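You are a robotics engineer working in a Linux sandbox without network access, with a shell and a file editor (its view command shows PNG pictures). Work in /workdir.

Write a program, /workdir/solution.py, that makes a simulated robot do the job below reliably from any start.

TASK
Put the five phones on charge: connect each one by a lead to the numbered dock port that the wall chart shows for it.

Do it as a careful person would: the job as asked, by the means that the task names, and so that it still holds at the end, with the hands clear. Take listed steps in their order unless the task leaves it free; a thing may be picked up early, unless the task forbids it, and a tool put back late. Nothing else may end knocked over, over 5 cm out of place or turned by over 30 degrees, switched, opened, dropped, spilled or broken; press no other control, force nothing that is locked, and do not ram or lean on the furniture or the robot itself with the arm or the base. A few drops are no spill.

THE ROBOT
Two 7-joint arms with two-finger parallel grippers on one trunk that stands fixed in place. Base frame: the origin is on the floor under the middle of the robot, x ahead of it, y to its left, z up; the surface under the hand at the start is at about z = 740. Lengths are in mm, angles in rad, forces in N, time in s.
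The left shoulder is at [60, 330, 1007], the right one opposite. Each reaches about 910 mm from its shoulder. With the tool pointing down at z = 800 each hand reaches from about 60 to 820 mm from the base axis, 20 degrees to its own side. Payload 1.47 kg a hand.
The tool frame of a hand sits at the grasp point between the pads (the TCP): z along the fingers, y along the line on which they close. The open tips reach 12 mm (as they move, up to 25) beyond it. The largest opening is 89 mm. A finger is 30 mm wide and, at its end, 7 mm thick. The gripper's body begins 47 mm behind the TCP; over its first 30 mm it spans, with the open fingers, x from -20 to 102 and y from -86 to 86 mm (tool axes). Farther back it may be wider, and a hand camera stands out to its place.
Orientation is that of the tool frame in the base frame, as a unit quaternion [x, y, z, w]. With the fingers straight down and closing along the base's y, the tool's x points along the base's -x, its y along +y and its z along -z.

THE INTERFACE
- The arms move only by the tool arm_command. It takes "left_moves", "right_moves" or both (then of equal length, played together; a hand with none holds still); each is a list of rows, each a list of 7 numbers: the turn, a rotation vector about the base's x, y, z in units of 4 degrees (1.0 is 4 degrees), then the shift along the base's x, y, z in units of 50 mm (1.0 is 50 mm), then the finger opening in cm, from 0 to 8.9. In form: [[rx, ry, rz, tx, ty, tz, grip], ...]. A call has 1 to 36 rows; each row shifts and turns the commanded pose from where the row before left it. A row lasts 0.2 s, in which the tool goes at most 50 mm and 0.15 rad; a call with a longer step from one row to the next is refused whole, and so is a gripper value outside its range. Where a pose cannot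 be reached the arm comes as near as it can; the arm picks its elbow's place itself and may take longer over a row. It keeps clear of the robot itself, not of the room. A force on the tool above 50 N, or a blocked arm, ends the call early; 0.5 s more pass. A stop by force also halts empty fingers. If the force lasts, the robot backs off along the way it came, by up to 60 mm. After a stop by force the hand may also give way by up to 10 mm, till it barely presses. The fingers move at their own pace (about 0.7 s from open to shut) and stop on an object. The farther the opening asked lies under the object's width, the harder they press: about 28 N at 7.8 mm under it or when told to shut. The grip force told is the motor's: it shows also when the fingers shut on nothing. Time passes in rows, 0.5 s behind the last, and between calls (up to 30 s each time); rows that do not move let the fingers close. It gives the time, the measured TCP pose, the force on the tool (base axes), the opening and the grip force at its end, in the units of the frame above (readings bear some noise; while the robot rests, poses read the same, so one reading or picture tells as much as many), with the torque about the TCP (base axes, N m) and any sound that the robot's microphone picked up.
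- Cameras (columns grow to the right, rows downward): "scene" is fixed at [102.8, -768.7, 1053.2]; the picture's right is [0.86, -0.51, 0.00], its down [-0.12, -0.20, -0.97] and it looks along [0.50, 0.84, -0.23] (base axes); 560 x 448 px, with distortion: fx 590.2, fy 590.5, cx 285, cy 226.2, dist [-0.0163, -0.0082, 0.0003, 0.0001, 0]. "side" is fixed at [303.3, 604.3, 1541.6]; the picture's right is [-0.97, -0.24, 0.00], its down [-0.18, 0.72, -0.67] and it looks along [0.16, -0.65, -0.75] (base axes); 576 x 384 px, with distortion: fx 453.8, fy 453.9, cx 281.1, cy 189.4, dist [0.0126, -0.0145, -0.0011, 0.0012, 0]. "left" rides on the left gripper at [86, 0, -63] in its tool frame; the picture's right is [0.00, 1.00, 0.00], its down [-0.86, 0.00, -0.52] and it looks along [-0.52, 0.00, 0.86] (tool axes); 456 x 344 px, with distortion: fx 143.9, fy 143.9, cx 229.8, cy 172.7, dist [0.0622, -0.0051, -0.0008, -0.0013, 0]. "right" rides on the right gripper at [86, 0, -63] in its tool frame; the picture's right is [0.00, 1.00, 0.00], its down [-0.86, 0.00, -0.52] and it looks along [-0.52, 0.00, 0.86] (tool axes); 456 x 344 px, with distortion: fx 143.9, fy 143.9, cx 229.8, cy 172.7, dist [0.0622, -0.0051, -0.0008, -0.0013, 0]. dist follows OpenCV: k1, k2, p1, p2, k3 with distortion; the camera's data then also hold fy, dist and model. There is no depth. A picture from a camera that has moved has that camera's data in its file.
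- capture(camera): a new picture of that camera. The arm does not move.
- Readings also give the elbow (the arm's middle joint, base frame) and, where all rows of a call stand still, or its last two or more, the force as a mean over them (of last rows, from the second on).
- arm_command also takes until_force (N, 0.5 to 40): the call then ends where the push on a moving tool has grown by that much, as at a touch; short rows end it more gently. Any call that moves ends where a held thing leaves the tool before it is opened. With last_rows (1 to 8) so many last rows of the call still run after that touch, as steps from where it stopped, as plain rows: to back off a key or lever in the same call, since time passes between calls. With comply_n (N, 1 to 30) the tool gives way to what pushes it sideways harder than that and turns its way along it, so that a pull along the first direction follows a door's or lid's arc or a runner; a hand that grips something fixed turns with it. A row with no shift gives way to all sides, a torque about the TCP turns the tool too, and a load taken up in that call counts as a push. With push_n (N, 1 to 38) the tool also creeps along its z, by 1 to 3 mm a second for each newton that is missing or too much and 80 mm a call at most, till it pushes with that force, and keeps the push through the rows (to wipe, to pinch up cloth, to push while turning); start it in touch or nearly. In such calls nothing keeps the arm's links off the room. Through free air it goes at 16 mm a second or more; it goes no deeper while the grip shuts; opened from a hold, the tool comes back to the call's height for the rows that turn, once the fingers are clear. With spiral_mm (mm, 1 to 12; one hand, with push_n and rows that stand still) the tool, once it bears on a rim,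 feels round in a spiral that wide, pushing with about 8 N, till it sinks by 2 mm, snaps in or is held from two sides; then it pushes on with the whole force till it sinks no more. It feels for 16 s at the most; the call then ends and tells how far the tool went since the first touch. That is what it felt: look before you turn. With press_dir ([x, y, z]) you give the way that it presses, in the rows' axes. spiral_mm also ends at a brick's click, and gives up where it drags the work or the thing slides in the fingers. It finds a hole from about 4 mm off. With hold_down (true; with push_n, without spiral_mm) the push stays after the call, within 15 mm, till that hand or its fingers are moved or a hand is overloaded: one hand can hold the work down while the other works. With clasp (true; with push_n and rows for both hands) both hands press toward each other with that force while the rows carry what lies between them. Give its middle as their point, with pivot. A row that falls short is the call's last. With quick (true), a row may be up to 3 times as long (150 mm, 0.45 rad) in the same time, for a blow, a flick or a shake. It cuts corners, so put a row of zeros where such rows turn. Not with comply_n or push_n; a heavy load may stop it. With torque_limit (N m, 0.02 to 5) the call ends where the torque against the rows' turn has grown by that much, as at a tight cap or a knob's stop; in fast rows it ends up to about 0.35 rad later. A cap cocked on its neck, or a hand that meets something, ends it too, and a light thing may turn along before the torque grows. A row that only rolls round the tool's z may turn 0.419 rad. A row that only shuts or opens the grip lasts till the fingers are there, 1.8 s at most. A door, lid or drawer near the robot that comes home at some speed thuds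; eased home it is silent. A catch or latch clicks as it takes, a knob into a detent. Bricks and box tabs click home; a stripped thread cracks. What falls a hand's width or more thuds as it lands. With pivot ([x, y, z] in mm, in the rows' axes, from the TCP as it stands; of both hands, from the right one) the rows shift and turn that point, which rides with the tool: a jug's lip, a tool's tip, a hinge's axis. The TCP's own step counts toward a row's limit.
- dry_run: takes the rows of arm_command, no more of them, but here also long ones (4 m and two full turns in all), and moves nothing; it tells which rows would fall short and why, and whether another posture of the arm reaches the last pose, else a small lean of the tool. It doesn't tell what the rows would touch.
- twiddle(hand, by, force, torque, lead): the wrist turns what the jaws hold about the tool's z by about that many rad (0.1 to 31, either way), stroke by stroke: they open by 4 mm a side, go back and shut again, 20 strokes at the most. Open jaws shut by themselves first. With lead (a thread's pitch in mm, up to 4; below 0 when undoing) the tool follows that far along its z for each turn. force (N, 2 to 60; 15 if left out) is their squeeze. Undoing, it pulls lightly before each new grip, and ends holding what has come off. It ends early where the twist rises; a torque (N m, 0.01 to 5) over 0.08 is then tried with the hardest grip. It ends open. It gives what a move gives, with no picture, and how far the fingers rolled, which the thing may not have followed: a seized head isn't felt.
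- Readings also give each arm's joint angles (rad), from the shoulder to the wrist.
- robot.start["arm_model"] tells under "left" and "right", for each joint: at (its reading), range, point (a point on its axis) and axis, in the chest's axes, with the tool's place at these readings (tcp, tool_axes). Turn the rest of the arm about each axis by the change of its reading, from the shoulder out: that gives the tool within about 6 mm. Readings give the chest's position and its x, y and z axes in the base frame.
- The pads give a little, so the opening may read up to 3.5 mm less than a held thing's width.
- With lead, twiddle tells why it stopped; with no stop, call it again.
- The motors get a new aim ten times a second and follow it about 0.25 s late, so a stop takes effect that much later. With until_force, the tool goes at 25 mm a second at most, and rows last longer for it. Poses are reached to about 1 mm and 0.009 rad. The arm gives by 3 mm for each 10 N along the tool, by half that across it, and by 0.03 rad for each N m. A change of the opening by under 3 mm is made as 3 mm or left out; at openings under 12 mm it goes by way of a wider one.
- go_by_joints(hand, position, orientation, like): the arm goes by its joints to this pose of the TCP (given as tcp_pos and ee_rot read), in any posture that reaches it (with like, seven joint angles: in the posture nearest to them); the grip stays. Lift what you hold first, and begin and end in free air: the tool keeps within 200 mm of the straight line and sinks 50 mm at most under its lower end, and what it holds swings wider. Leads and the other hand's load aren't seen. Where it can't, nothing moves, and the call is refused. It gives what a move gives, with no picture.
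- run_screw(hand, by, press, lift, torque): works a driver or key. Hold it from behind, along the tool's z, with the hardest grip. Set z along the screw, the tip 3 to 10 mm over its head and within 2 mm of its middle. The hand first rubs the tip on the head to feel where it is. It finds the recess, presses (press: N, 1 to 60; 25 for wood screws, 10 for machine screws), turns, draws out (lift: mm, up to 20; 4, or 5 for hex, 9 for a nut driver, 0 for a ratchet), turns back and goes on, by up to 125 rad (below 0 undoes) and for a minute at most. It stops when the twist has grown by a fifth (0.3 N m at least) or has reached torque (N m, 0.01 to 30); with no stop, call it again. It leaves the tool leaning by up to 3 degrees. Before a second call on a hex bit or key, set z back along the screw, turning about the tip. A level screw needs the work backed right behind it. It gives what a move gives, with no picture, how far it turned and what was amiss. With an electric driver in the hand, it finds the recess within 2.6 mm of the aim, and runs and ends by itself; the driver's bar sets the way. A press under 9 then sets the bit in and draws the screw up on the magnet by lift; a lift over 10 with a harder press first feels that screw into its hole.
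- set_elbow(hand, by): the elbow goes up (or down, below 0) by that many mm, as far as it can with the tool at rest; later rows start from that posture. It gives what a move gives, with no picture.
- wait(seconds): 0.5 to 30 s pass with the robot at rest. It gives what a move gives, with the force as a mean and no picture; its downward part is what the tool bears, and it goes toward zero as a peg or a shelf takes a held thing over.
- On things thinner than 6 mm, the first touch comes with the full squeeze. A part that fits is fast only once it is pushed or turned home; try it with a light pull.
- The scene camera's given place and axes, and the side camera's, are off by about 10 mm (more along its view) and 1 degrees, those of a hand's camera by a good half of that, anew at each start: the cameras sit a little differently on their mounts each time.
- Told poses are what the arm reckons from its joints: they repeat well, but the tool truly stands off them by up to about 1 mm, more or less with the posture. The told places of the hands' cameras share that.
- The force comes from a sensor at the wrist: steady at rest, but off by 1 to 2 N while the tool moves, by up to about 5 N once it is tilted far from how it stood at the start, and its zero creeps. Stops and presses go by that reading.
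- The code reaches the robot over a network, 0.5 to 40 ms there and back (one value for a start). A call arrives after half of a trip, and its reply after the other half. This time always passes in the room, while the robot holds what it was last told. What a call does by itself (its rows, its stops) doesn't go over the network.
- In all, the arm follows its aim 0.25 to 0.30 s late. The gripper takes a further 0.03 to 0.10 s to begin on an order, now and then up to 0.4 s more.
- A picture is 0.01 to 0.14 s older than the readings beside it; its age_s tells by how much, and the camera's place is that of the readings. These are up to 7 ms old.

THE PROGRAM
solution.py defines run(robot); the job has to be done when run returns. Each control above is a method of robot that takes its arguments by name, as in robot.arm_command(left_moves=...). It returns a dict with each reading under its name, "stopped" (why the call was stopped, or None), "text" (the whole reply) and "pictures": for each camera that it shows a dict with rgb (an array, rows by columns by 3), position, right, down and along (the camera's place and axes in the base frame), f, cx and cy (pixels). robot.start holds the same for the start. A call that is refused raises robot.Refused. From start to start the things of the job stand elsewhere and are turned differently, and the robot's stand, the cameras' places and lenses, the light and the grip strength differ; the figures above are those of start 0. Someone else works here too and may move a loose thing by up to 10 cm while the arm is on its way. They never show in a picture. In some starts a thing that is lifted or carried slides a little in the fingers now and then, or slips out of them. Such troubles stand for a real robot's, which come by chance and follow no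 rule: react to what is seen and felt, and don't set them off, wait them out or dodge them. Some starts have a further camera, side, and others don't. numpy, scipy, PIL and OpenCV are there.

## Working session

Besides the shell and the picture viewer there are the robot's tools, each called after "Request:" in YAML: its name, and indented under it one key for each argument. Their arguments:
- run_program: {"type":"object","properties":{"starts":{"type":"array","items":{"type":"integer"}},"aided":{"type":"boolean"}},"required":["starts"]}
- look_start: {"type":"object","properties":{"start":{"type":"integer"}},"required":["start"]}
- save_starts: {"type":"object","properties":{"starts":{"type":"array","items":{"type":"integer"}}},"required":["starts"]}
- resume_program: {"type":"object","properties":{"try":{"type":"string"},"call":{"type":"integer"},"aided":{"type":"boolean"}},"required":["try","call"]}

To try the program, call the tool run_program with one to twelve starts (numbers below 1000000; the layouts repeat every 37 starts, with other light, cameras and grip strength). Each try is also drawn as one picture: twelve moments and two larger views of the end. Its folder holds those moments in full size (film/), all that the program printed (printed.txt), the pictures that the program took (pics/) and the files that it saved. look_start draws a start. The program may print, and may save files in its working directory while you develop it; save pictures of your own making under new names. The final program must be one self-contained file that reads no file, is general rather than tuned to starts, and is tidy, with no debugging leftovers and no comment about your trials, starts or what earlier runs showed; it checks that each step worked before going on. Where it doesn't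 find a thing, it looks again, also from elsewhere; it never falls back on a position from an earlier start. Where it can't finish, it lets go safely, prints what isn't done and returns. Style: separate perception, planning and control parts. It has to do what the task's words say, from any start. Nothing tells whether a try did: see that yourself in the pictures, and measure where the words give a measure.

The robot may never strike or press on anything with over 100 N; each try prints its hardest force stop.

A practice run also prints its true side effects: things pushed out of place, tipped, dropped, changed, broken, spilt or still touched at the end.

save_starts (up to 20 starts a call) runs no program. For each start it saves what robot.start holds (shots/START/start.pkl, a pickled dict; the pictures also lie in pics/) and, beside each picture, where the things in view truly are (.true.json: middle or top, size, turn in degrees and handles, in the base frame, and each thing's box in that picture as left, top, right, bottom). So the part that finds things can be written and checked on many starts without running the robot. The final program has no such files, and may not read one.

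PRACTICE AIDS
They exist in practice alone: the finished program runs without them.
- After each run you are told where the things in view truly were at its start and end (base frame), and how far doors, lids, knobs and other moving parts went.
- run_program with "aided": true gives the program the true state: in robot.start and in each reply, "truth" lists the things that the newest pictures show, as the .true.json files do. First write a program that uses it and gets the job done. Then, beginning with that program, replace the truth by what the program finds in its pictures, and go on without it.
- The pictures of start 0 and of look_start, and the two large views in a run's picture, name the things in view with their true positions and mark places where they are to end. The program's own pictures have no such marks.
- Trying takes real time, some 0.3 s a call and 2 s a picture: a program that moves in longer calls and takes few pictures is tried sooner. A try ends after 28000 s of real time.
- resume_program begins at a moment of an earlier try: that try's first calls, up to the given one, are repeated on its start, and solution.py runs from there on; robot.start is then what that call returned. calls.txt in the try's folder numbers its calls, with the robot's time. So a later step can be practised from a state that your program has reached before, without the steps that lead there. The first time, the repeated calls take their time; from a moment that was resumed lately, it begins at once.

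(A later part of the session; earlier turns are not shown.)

Request:
run_program:
  starts: [308,309,310,311,312,313,314,315,316,317,318,319]

```text
start 308: the program ran to its end; ended at 836 s after 472 calls; force stops 0; side effects: none; picture: runs/038_start308/film.png
truly, at the start (base frame, mm): white charging lead middle [272.0, 315.0, 742.0]; wide white plug middle [389.0, 322.0, 744.0], turned -100.0 degrees; slim white plug middle [380.0, 268.0, 744.0], turned -100.0 degrees; black charging lead middle [281.0, 190.0, 742.0]; wide black plug middle [397.0, 210.0, 744.0], turned -94.0 degrees; slim black plug middle [394.0, 156.0, 744.0], turned -94.0 degrees; purple charging lead middle [300.0, 35.0, 742.0]; wide purple plug middle [404.0, 89.0, 744.0], turned -76.0 degrees; slim purple plug middle [418.0, 37.0, 744.0], turned -76.0 degrees; pink charging lead middle [324.0, -67.0, 742.0]; wide pink plug middle [437.0, -35.0, 744.0], turned -88.0 degrees; slim pink plug middle [440.0, -89.0, 744.0], turned -88.0 degrees; grey charging lead middle [272.0, -161.0, 742.0]; wide grey plug middle [381.0, -118.0, 744.0], turned -82.0 degrees; round grey plug middle [393.0, -171.0, 744.0], turned -82.0 degrees; yellow cased phone middle [560.0, -117.0, 789.0], turned -90.0 degrees
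truly, at the end (base frame, mm): white charging lead middle [393.0, 224.0, 760.0]; wide white plug middle [484.0, 143.0, 760.0], turned -90.0 degrees; slim white plug middle [488.0, 299.0, 789.0], turned -89.0 degrees; black charging lead middle [414.0, 67.0, 763.0]; wide black plug middle [484.0, -65.0, 760.0], turned -90.0 degrees; slim black plug middle [488.0, 195.0, 789.0], turned -89.0 degrees; purple charging lead middle [378.0, 164.0, 757.0]; wide purple plug middle [484.0, 247.0, 760.0], turned -90.0 degrees; slim purple plug middle [488.0, 91.0, 789.0], turned -90.0 degrees; pink charging lead middle [393.0, -70.0, 758.0]; wide pink plug middle [484.0, -169.0, 760.0], turned -91.0 degrees; slim pink plug middle [488.0, -13.0, 789.0], turned -91.0 degrees; grey charging lead middle [384.0, -61.0, 754.0]; wide grey plug middle [484.0, 39.0, 760.0], turned -90.0 degrees; round grey plug middle [491.0, -117.0, 789.0], turned -90.0 degrees; screen spray middle [262.0, 367.0, 793.0], turned -90.0 degrees

start 309: the program ran to its end; ended at 1821 s after 1082 calls; force stops 0; side effects: none; picture: runs/038_start309/film.png
truly, at the start (base frame, mm): white charging lead middle [429.0, 227.0, 742.0]; wide white plug middle [539.0, 267.0, 744.0], turned -83.0 degrees; slim white plug middle [546.0, 214.0, 744.0], turned -83.0 degrees; black charging lead middle [414.0, 106.0, 742.0]; wide black plug middle [529.0, 85.0, 744.0], turned -114.0 degrees; slim black plug middle [508.0, 36.0, 744.0], turned -114.0 degrees; purple charging lead middle [413.0, -73.0, 742.0]; wide purple plug middle [517.0, -18.0, 744.0], turned -76.0 degrees; slim purple plug middle [531.0, -71.0, 744.0], turned -76.0 degrees; pink charging lead middle [387.0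, -165.0, 743.0]; wide pink plug middle [499.0, -124.0, 744.0], turned -82.0 degrees; slim pink plug middle [502.0, -177.0, 744.0], turned -86.0 degrees; grey charging lead middle [371.0, -235.0, 743.0]; wide grey plug middle [487.0, -230.0, 744.0], turned -96.0 degrees; round grey plug middle [484.0, -284.0, 744.0], turned -101.0 degrees; yellow cased phone middle [660.0, -217.0, 789.0], turned -90.0 degrees
truly, at the end (base frame, mm): white charging lead middle [493.0, 118.0, 772.0]; wide white plug middle [584.0, 43.0, 760.0], turned -90.0 degrees; slim white plug middle [588.0, 199.0, 789.0], turned -89.0 degrees; black charging lead middle [517.0, -32.0, 771.0]; wide black plug middle [583.0, -164.0, 760.0], turned -93.0 degrees; slim black plug middle [554.0, 100.0, 793.0], turned -74.0 degrees; purple charging lead middle [480.0, -68.0, 750.0]; wide purple plug middle [558.0, -49.0, 749.0], turned 171.0 degrees; slim purple plug middle [575.0, -81.0, 746.0], turned 56.0 degrees; pink charging lead middle [516.0, -145.0, 756.0]; wide pink plug middle [584.0, -269.0, 760.0], turned -90.0 degrees; slim pink plug middle [588.0, -113.0, 788.0], turned -90.0 degrees; grey charging lead middle [506.0, -143.0, 754.0]; wide grey plug middle [583.0, -62.0, 760.0], turned -86.0 degrees; round grey plug middle [591.0, -216.0, 789.0], turned -90.0 degrees; dust brush middle [362.0, 380.0, 784.0], turned -90.0 degrees
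Not done: black lead's slim plug into phone 2 from the left.
Not done: purple lead's slim plug into phone 3 from the left.
Not done: purple lead's wide plug into port 1.
Not seen to be home: pink lead's wide plug into port 5.

start 310: the program ran to its end; ended at 853 s after 463 calls; force stops 0; side effects: none; picture: runs/038_start310/film.png
truly, at the start (base frame, mm): white charging lead middle [382.0, 127.0, 742.0]; wide white plug middle [498.0, 142.0, 744.0], turned -96.0 degrees; slim white plug middle [493.0, 89.0, 744.0], turned -96.0 degrees; black charging lead middle [444.0, 42.0, 742.0]; wide black plug middle [557.0, 86.0, 744.0], turned -91.0 degrees; slim black plug middle [557.0, 32.0, 744.0], turned -91.0 degrees; purple charging lead middle [384.0, -64.0, 742.0]; wide purple plug middle [502.0, -68.0, 744.0], turned -105.0 degrees; slim purple plug middle [488.0, -120.0, 744.0], turned -105.0 degrees; pink charging lead middle [442.0, -172.0, 742.0]; wide pink plug middle [550.0, -116.0, 744.0], turned -92.0 degrees; slim pink plug middle [549.0, -170.0, 744.0], turned -92.0 degrees; grey charging lead middle [391.0, -383.0, 741.0]; wide grey plug middle [475.0, -301.0, 744.0], turned -59.0 degrees; round grey plug middle [507.0, -345.0, 744.0], turned -59.0 degrees; screen spray middle [362.0, 217.0, 793.0], turned -90.0 degrees
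truly, at the end (base frame, mm): white charging lead middle [493.0, 74.0, 760.0]; wide white plug middle [584.0, -7.0, 760.0], turned -90.0 degrees; slim white plug middle [588.0, 149.0, 789.0], turned -90.0 degrees; black charging lead middle [517.0, -84.0, 763.0]; wide black plug middle [584.0, -215.0, 760.0], turned -90.0 degrees; slim black plug middle [587.0, 45.0, 789.0], turned -89.0 degrees; purple charging lead middle [478.0, 14.0, 757.0]; wide purple plug middle [584.0, 97.0, 760.0], turned -90.0 degrees; slim purple plug middle [588.0, -59.0, 789.0], turned -90.0 degrees; pink charging lead middle [497.0, -224.0, 757.0]; wide pink plug middle [584.0, -319.0, 760.0], turned -90.0 degrees; slim pink plug middle [588.0, -162.0, 789.0], turned -91.0 degrees; grey charging lead middle [485.0, -212.0, 754.0]; wide grey plug middle [584.0, -111.0, 760.0], turned -90.0 degrees; round grey plug middle [592.0, -267.0, 789.0], turned -90.0 degrees; cleaning putty pot middle [362.0, 449.0, 761.0], turned -90.0 degrees

start 311: the program ran to its end; ended at 783 s after 445 calls; force stops 0; side effects: none; picture: runs/038_start311/film.png
truly, at the start (base frame, mm): white charging lead middle [343.0, 268.0, 742.0]; wide white plug middle [455.0, 305.0, 744.0], turned -85.0 degrees; slim white plug middle [460.0, 251.0, 744.0], turned -85.0 degrees; black charging lead middle [264.0, 177.0, 742.0]; wide black plug middle [382.0, 178.0, 744.0], turned -103.0 degrees; slim black plug middle [370.0, 125.0, 744.0], turned -103.0 degrees; purple charging lead middle [322.0, 38.0, 742.0]; wide purple plug middle [430.0, 86.0, 744.0], turned -79.0 degrees; slim purple plug middle [440.0, 33.0, 744.0], turned -79.0 degrees; pink charging lead middle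 [329.0, -97.0, 742.0]; wide pink plug middle [428.0, -33.0, 744.0], turned -70.0 degrees; slim pink plug middle [446.0, -83.0, 744.0], turned -70.0 degrees; grey charging lead middle [295.0, -198.0, 742.0]; wide grey plug middle [401.0, -146.0, 744.0], turned -77.0 degrees; round grey plug middle [417.0, -197.0, 744.0], turned -77.0 degrees; yellow cased phone middle [560.0, -117.0, 789.0], turned -90.0 degrees
truly, at the end (base frame, mm): white charging lead middle [393.0, 224.0, 760.0]; wide white plug middle [484.0, 143.0, 760.0], turned -90.0 degrees; slim white plug middle [488.0, 299.0, 789.0], turned -90.0 degrees; black charging lead middle [413.0, 67.0, 763.0]; wide black plug middle [484.0, -65.0, 760.0], turned -90.0 degrees; slim black plug middle [488.0, 195.0, 789.0], turned -89.0 degrees; purple charging lead middle [378.0, 164.0, 757.0]; wide purple plug middle [484.0, 247.0, 759.0], turned -90.0 degrees; slim purple plug middle [488.0, 91.0, 789.0], turned -90.0 degrees; pink charging lead middle [393.0, -70.0, 758.0]; wide pink plug middle [484.0, -169.0, 760.0], turned -91.0 degrees; slim pink plug middle [488.0, -13.0, 789.0], turned -90.0 degrees; grey charging lead middle [384.0, -61.0, 754.0]; wide grey plug middle [484.0, 39.0, 760.0], turned -90.0 degrees; round grey plug middle [492.0, -117.0, 789.0], turned -90.0 degrees; dust brush middle [262.0, 480.0, 784.0], turned -90.0 degrees

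start 312: the program ran to its end; ended at 1054 s after 603 calls; force stops 0; side effects: none; picture: runs/038_start312/film.png
truly, at the start (base frame, mm): white charging lead middle [311.0, 262.0, 743.0]; wide white plug middle [406.0, 290.0, 744.0], turned -101.0 degrees; slim white plug middle [441.0, 245.0, 744.0], turned -90.0 degrees; black charging lead middle [308.0, 188.0, 743.0]; wide black plug middle [421.0, 156.0, 744.0], turned -117.0 degrees; slim black plug middle [397.0, 110.0, 744.0], turned -119.0 degrees; purple charging lead middle [290.0, -21.0, 742.0]; wide purple plug middle [401.0, 17.0, 744.0], turned -84.0 degrees; slim purple plug middle [407.0, -36.0, 744.0], turned -84.0 degrees; pink charging lead middle [325.0, -104.0, 742.0]; wide pink plug middle [442.0, -89.0, 744.0], turned -95.0 degrees; slim pink plug middle [436.0, -143.0, 744.0], turned -96.0 degrees; grey charging lead middle [258.0, -167.0, 742.0]; wide grey plug middle [367.0, -185.0, 744.0], turned -112.0 degrees; round grey plug middle [363.0, -236.0, 744.0], turned -118.0 degrees; yellow cased phone middle [560.0, -167.0, 789.0], turned -90.0 degrees
truly, at the end (base frame, mm): white charging lead middle [393.0, 173.0, 760.0]; wide white plug middle [484.0, 93.0, 760.0], turned -90.0 degrees; slim white plug middle [488.0, 248.0, 789.0], turned -89.0 degrees; black charging lead middle [414.0, 17.0, 763.0]; wide black plug middle [484.0, -115.0, 760.0], turned -90.0 degrees; slim black plug middle [488.0, 145.0, 789.0], turned -89.0 degrees; purple charging lead middle [378.0, 113.0, 756.0]; wide purple plug middle [484.0, 197.0, 760.0], turned -90.0 degrees; slim purple plug middle [488.0, 41.0, 789.0], turned -90.0 degrees; pink charging lead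 middle [393.0, -120.0, 758.0]; wide pink plug middle [484.0, -218.0, 760.0], turned -91.0 degrees; slim pink plug middle [488.0, -63.0, 789.0], turned -90.0 degrees; grey charging lead middle [384.0, -110.0, 754.0]; wide grey plug middle [484.0, -11.0, 760.0], turned -89.0 degrees; round grey plug middle [492.0, -166.0, 789.0], turned -90.0 degrees; white caddy middle [447.0, 467.0, 753.0], turned -90.0 degrees

start 313: the program ran to its end; ended at 791 s after 458 calls; force stops 0; side effects: none; picture: runs/038_start313/film.png
truly, at the start (base frame, mm): white charging lead middle [296.0, 266.0, 742.0]; wide white plug middle [415.0, 277.0, 744.0], turned -102.0 degrees; slim white plug middle [404.0, 224.0, 744.0], turned -102.0 degrees; black charging lead middle [301.0, 141.0, 742.0]; wide black plug middle [412.0, 181.0, 744.0], turned -84.0 degrees; slim black plug middle [418.0, 127.0, 744.0], turned -84.0 degrees; purple charging lead middle [296.0, 63.0, 742.0]; wide purple plug middle [413.0, 75.0, 744.0], turned -98.0 degrees; slim purple plug middle [406.0, 21.0, 744.0], turned -98.0 degrees; pink charging lead middle [266.0, -42.0, 742.0]; wide pink plug middle [383.0, -37.0, 744.0], turned -101.0 degrees; slim pink plug middle [373.0, -90.0, 744.0], turned -101.0 degrees; grey charging lead middle [285.0, -176.0, 742.0]; wide grey plug middle [402.0, -193.0, 744.0], turned -111.0 degrees; round grey plug middle [386.0, -244.0, 744.0], turned -111.0 degrees; yellow cased phone middle [560.0, -167.0, 789.0], turned -90.0 degrees
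truly, at the end (base frame, mm): white charging lead middle [393.0, 174.0, 759.0]; wide white plug middle [484.0, 93.0, 759.0], turned -90.0 degrees; slim white plug middle [488.0, 249.0, 789.0], turned -89.0 degrees; black charging lead middle [414.0, 17.0, 763.0]; wide black plug middle [484.0, -115.0, 760.0], turned -90.0 degrees; slim black plug middle [488.0, 145.0, 789.0], turned -89.0 degrees; purple charging lead middle [378.0, 115.0, 757.0]; wide purple plug middle [484.0, 197.0, 760.0], turned -90.0 degrees; slim purple plug middle [488.0, 41.0, 789.0], turned -90.0 degrees; pink charging lead middle [392.0, -120.0, 758.0]; wide pink plug middle [484.0, -218.0, 760.0], turned -91.0 degrees; slim pink plug middle [488.0, -62.0, 789.0], turned -90.0 degrees; grey charging lead middle [384.0, -111.0, 754.0]; wide grey plug middle [484.0, -11.0, 760.0], turned -90.0 degrees; round grey plug middle [492.0, -167.0, 789.0], turned -90.0 degrees; white caddy middle [447.0, 467.0, 753.0], turned -90.0 degrees

start 314: the program ran to its end; ended at 834 s after 474 calls; force stops 0; side effects: none; picture: runs/038_start314/film.png
truly, at the start (base frame, mm): white charging lead middle [306.0, 263.0, 742.0]; wide white plug middle [427.0, 262.0, 744.0], turned -112.0 degrees; slim white plug middle [407.0, 211.0, 744.0], turned -112.0 degrees; black charging lead middle [308.0, 98.0, 742.0]; wide black plug middle [422.0, 126.0, 744.0], turned -89.0 degrees; slim black plug middle [423.0, 72.0, 744.0], turned -89.0 degrees; purple charging lead middle [321.0, -4.0, 742.0]; wide purple plug middle [435.0, 26.0, 744.0], turned -88.0 degrees; slim purple plug middle [436.0, -28.0, 744.0], turned -88.0 degrees; pink charging lead middle [294.0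, -145.0, 742.0]; wide pink plug middle [399.0, -90.0, 744.0], turned -76.0 degrees; slim pink plug middle [412.0, -142.0, 744.0], turned -76.0 degrees; grey charging lead middle [301.0, -232.0, 742.0]; wide grey plug middle [412.0, -192.0, 744.0], turned -83.0 degrees; round grey plug middle [422.0, -245.0, 744.0], turned -83.0 degrees; yellow cased phone middle [560.0, -167.0, 789.0], turned -90.0 degrees
truly, at the end (base frame, mm): white charging lead middle [394.0, 176.0, 760.0]; wide white plug middle [484.0, 93.0, 760.0], turned -90.0 degrees; slim white plug middle [488.0, 249.0, 789.0], turned -90.0 degrees; black charging lead middle [416.0, 16.0, 764.0]; wide black plug middle [484.0, -115.0, 760.0], turned -90.0 degrees; slim black plug middle [488.0, 145.0, 789.0], turned -89.0 degrees; purple charging lead middle [378.0, 115.0, 758.0]; wide purple plug middle [484.0, 197.0, 760.0], turned -90.0 degrees; slim purple plug middle [488.0, 41.0, 789.0], turned -90.0 degrees; pink charging lead middle [393.0, -120.0, 758.0]; wide pink plug middle [484.0, -219.0, 760.0], turned -90.0 degrees; slim pink plug middle [488.0, -63.0, 789.0], turned -90.0 degrees; grey charging lead middle [384.0, -111.0, 754.0]; wide grey plug middle [484.0, -11.0, 760.0], turned -90.0 degrees; round grey plug middle [491.0, -167.0, 789.0], turned -90.0 degrees; swab tube middle [262.0, 483.0, 780.0], turned -90.0 degrees

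start 315: the program ran to its end; ended at 874 s after 493 calls; force stops 0; side effects: none; picture: runs/038_start315/film.png
truly, at the start (base frame, mm): white charging lead middle [366.0, 284.0, 742.0]; wide white plug middle [463.0, 350.0, 744.0], turned -69.0 degrees; slim white plug middle [483.0, 299.0, 744.0], turned -69.0 degrees; black charging lead middle [351.0, 172.0, 742.0]; wide black plug middle [463.0, 207.0, 744.0], turned -86.0 degrees; slim black plug middle [467.0, 153.0, 744.0], turned -86.0 degrees; purple charging lead middle [355.0, 79.0, 742.0]; wide purple plug middle [473.0, 88.0, 744.0], turned -99.0 degrees; slim purple plug middle [464.0, 35.0, 744.0], turned -99.0 degrees; pink charging lead middle [335.0, -41.0, 742.0]; wide pink plug middle [448.0, -5.0, 744.0], turned -86.0 degrees; slim pink plug middle [452.0, -59.0, 744.0], turned -86.0 degrees; grey charging lead middle [369.0, -194.0, 742.0]; wide grey plug middle [465.0, -125.0, 744.0], turned -68.0 degrees; round grey plug middle [489.0, -174.0, 744.0], turned -68.0 degrees; yellow cased phone middle [610.0, -117.0, 789.0], turned -90.0 degrees
truly, at the end (base frame, mm): white charging lead middle [442.0, 225.0, 760.0]; wide white plug middle [534.0, 143.0, 760.0], turned -90.0 degrees; slim white plug middle [538.0, 299.0, 789.0], turned -89.0 degrees; black charging lead middle [467.0, 67.0, 762.0]; wide black plug middle [534.0, -65.0, 760.0], turned -90.0 degrees; slim black plug middle [538.0, 195.0, 789.0], turned -89.0 degrees; purple charging lead middle [428.0, 165.0, 757.0]; wide purple plug middle [534.0, 247.0, 760.0], turned -90.0 degrees; slim purple plug middle [538.0, 91.0, 789.0], turned -90.0 degrees; pink charging lead middle [442.0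, -71.0, 758.0]; wide pink plug middle [534.0, -169.0, 760.0], turned -91.0 degrees; slim pink plug middle [538.0, -13.0, 789.0], turned -90.0 degrees; grey charging lead middle [435.0, -62.0, 754.0]; wide grey plug middle [534.0, 39.0, 760.0], turned -90.0 degrees; round grey plug middle [542.0, -117.0, 789.0], turned -90.0 degrees; swab tube middle [312.0, 533.0, 780.0], turned -90.0 degrees

start 316: the program ran to its end; ended at 833 s after 473 calls; force stops 0; side effects: none; picture: runs/038_start316/film.png
truly, at the start (base frame, mm): white charging lead middle [312.0, 206.0, 742.0]; wide white plug middle [400.0, 283.0, 744.0], turned -62.0 degrees; slim white plug middle [426.0, 236.0, 744.0], turned -62.0 degrees; black charging lead middle [340.0, 65.0, 742.0]; wide black plug middle [414.0, 155.0, 744.0], turned -54.0 degrees; slim black plug middle [447.0, 112.0, 744.0], turned -53.0 degrees; purple charging lead middle [281.0, 26.0, 743.0]; wide purple plug middle [398.0, 37.0, 745.0], turned -98.0 degrees; slim purple plug middle [391.0, -17.0, 744.0], turned -97.0 degrees; pink charging lead middle [294.0, -97.0, 742.0]; wide pink plug middle [405.0, -56.0, 744.0], turned -83.0 degrees; slim pink plug middle [412.0, -110.0, 744.0], turned -83.0 degrees; grey charging lead middle [276.0, -191.0, 742.0]; wide grey plug middle [394.0, -195.0, 744.0], turned -105.0 degrees; round grey plug middle [383.0, -248.0, 744.0], turned -105.0 degrees; blue cased phone middle [582.0, 249.0, 789.0], turned -90.0 degrees
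truly, at the end (base frame, mm): white charging lead middle [393.0, 174.0, 759.0]; wide white plug middle [484.0, 93.0, 760.0], turned -90.0 degrees; slim white plug middle [488.0, 249.0, 789.0], turned -89.0 degrees; black charging lead middle [415.0, 17.0, 763.0]; wide black plug middle [484.0, -115.0, 760.0], turned -90.0 degrees; slim black plug middle [488.0, 144.0, 789.0], turned -89.0 degrees; purple charging lead middle [378.0, 115.0, 757.0]; wide purple plug middle [484.0, 197.0, 760.0], turned -90.0 degrees; slim purple plug middle [488.0, 41.0, 789.0], turned -90.0 degrees; pink charging lead middle [393.0, -119.0, 757.0]; wide pink plug middle [484.0, -218.0, 760.0], turned -91.0 degrees; slim pink plug middle [488.0, -63.0, 789.0], turned -90.0 degrees; grey charging lead middle [384.0, -111.0, 753.0]; wide grey plug middle [484.0, -11.0, 759.0], turned -89.0 degrees; round grey plug middle [492.0, -167.0, 789.0], turned -90.0 degrees; swab tube middle [262.0, 483.0, 780.0], turned -90.0 degrees

start 317: the program ran to its end; ended at 1133 s after 628 calls; force stops 0; side effects: none; picture: runs/038_start317/film.png
truly, at the start (base frame, mm): white charging lead middle [347.0, 225.0, 742.0]; wide white plug middle [465.0, 228.0, 744.0], turned -102.0 degrees; slim white plug middle [454.0, 175.0, 744.0], turned -102.0 degrees; black charging lead middle [438.0, 142.0, 743.0]; wide black plug middle [527.0, 213.0, 744.0], turned -61.0 degrees; slim black plug middle [553.0, 166.0, 744.0], turned -61.0 degrees; purple charging lead middle [433.0, 28.0, 743.0]; wide purple plug middle [518.0, 109.0, 744.0], turned -58.0 degrees; slim purple plug middle [545.0, 64.0, 744.0], turned -63.0 degrees; pink charging lead middle [397.0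, -32.0, 743.0]; wide pink plug middle [513.0, -21.0, 745.0], turned -94.0 degrees; slim pink plug middle [507.0, -74.0, 744.0], turned -99.0 degrees; grey charging lead middle [398.0, -231.0, 742.0]; wide grey plug middle [485.0, -152.0, 744.0], turned -61.0 degrees; round grey plug middle [515.0, -197.0, 744.0], turned -61.0 degrees; screen spray middle [362.0, 367.0, 793.0], turned -90.0 degrees
truly, at the end (base frame, mm): white charging lead middle [493.0, 224.0, 760.0]; wide white plug middle [584.0, 143.0, 760.0], turned -90.0 degrees; slim white plug middle [588.0, 299.0, 789.0], turned -90.0 degrees; black charging lead middle [510.0, 69.0, 765.0]; wide black plug middle [584.0, -65.0, 760.0], turned -90.0 degrees; slim black plug middle [588.0, 195.0, 789.0], turned -89.0 degrees; purple charging lead middle [478.0, 164.0, 757.0]; wide purple plug middle [584.0, 247.0, 760.0], turned -90.0 degrees; slim purple plug middle [588.0, 91.0, 789.0], turned -90.0 degrees; pink charging lead middle [493.0, -70.0, 758.0]; wide pink plug middle [584.0, -169.0, 760.0], turned -90.0 degrees; slim pink plug middle [588.0, -12.0, 789.0], turned -90.0 degrees; grey charging lead middle [484.0, -61.0, 754.0]; wide grey plug middle [584.0, 39.0, 760.0], turned -90.0 degrees; round grey plug middle [591.0, -117.0, 789.0], turned -90.0 degrees; swab tube middle [362.0, 533.0, 780.0], turned -90.0 degrees

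start 318: the program ran to its end; ended at 838 s after 488 calls; force stops 0; side effects: none; picture: runs/038_start318/film.png
truly, at the start (base frame, mm): white charging lead middle [259.0, 320.0, 742.0]; wide white plug middle [378.0, 318.0, 744.0], turned -109.0 degrees; slim white plug middle [361.0, 267.0, 744.0], turned -109.0 degrees; black charging lead middle [342.0, 132.0, 742.0]; wide black plug middle [429.0, 213.0, 744.0], turned -60.0 degrees; slim black plug middle [455.0, 165.0, 744.0], turned -62.0 degrees; purple charging lead middle [318.0, 100.0, 744.0]; wide purple plug middle [434.0, 118.0, 745.0], turned -93.0 degrees; slim purple plug middle [430.0, 65.0, 744.0], turned -95.0 degrees; pink charging lead middle [304.0, -55.0, 742.0]; wide pink plug middle [413.0, -30.0, 744.0], turned -81.0 degrees; slim pink plug middle [422.0, -83.0, 744.0], turned -81.0 degrees; grey charging lead middle [263.0, -160.0, 742.0]; wide grey plug middle [363.0, -98.0, 744.0], turned -71.0 degrees; round grey plug middle [384.0, -147.0, 744.0], turned -71.0 degrees; yellow cased phone middle [560.0, -117.0, 789.0], turned -90.0 degrees
truly, at the end (base frame, mm): white charging lead middle [393.0, 225.0, 760.0]; wide white plug middle [484.0, 143.0, 760.0], turned -90.0 degrees; slim white plug middle [488.0, 299.0, 789.0], turned -90.0 degrees; black charging lead middle [416.0, 67.0, 765.0]; wide black plug middle [484.0, -65.0, 760.0], turned -91.0 degrees; slim black plug middle [488.0, 195.0, 789.0], turned -89.0 degrees; purple charging lead middle [378.0, 166.0, 757.0]; wide purple plug middle [484.0, 247.0, 760.0], turned -90.0 degrees; slim purple plug middle [488.0, 91.0, 789.0], turned -91.0 degrees; pink charging lead middle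 [397.0, -67.0, 758.0]; wide pink plug middle [484.0, -169.0, 760.0], turned -90.0 degrees; slim pink plug middle [488.0, -13.0, 789.0], turned -90.0 degrees; grey charging lead middle [384.0, -59.0, 753.0]; wide grey plug middle [484.0, 39.0, 760.0], turned -90.0 degrees; swab tube middle [262.0, 533.0, 780.0], turned -90.0 degrees; dust brush middle [262.0, 480.0, 784.0], turned -90.0 degrees

start 319: the program ran to its end; ended at 1120 s after 628 calls; force stops 0; side effects: none; picture: runs/038_start319/film.png
truly, at the start (base frame, mm): white charging lead middle [293.0, 182.0, 742.0]; wide white plug middle [411.0, 181.0, 744.0], turned -104.0 degrees; slim white plug middle [398.0, 128.0, 744.0], turned -104.0 degrees; black charging lead middle [389.0, 76.0, 742.0]; wide black plug middle [496.0, 126.0, 744.0], turned -78.0 degrees; slim black plug middle [507.0, 73.0, 744.0], turned -78.0 degrees; purple charging lead middle [373.0, -78.0, 743.0]; wide purple plug middle [476.0, -18.0, 744.0], turned -69.0 degrees; slim purple plug middle [487.0, -68.0, 744.0], turned -70.0 degrees; pink charging lead middle [353.0, -127.0, 743.0]; wide pink plug middle [468.0, -131.0, 745.0], turned -103.0 degrees; slim pink plug middle [459.0, -181.0, 744.0], turned -107.0 degrees; grey charging lead middle [378.0, -292.0, 742.0]; wide grey plug middle [485.0, -242.0, 744.0], turned -78.0 degrees; round grey plug middle [500.0, -294.0, 744.0], turned -78.0 degrees; red cased phone middle [632.0, 95.0, 789.0], turned -90.0 degrees
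truly, at the end (base frame, mm): white charging lead middle [443.0, 124.0, 760.0]; wide white plug middle [534.0, 43.0, 760.0], turned -90.0 degrees; slim white plug middle [538.0, 199.0, 789.0], turned -89.0 degrees; black charging lead middle [465.0, -33.0, 763.0]; wide black plug middle [534.0, -165.0, 760.0], turned -90.0 degrees; slim black plug middle [538.0, 95.0, 789.0], turned -89.0 degrees; purple charging lead middle [428.0, 65.0, 757.0]; wide purple plug middle [534.0, 147.0, 760.0], turned -90.0 degrees; slim purple plug middle [538.0, -9.0, 789.0], turned -91.0 degrees; pink charging lead middle [442.0, -170.0, 758.0]; wide pink plug middle [534.0, -268.0, 760.0], turned -91.0 degrees; slim pink plug middle [538.0, -112.0, 789.0], turned -90.0 degrees; grey charging lead middle [434.0, -161.0, 754.0]; wide grey plug middle [534.0, -61.0, 760.0], turned -90.0 degrees; round grey plug middle [542.0, -217.0, 789.0], turned -90.0 degrees; swab tube middle [312.0, 433.0, 780.0], turned -90.0 degrees
```

```bash
cd /workdir && ls runs | tail -30 && ls runs/038_start309 && cat runs/038_start309/printed.txt && ls runs/038_start309/pics | wc -l && wc -l solution.py src/*.py
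```

```text
031_start269
032_start269
033_start269
034_start269
035_start269
036_start269
037_start296
037_start297
037_start298
037_start299
037_start300
037_start301
037_start302
037_start303
037_start304
037_start305
037_start306
037_start307
038_start308
038_start309
038_start310
038_start311
038_start312
038_start313
038_start314
038_start315
038_start316
038_start317
038_start318
038_start319
calls.txt
film
film.png
pics
printed.txt
solution.py
Not done: black lead's slim plug into phone 2 from the left.
Not done: purple lead's slim plug into phone 3 from the left.
Not done: purple lead's wide plug into port 1.
Not seen to be home: pink lead's wide plug into port 5.
402
  1942 solution.py
    17 src/00_head.py
    64 src/10_things.py
   113 src/20_geometry.py
    81 src/30_view.py
   122 src/35_dock.py
   115 src/40_chart.py
   357 src/45_plugs.py
   417 src/50_plan.py
   253 src/60_control.py
   397 src/70_job.py
  3878 total
```

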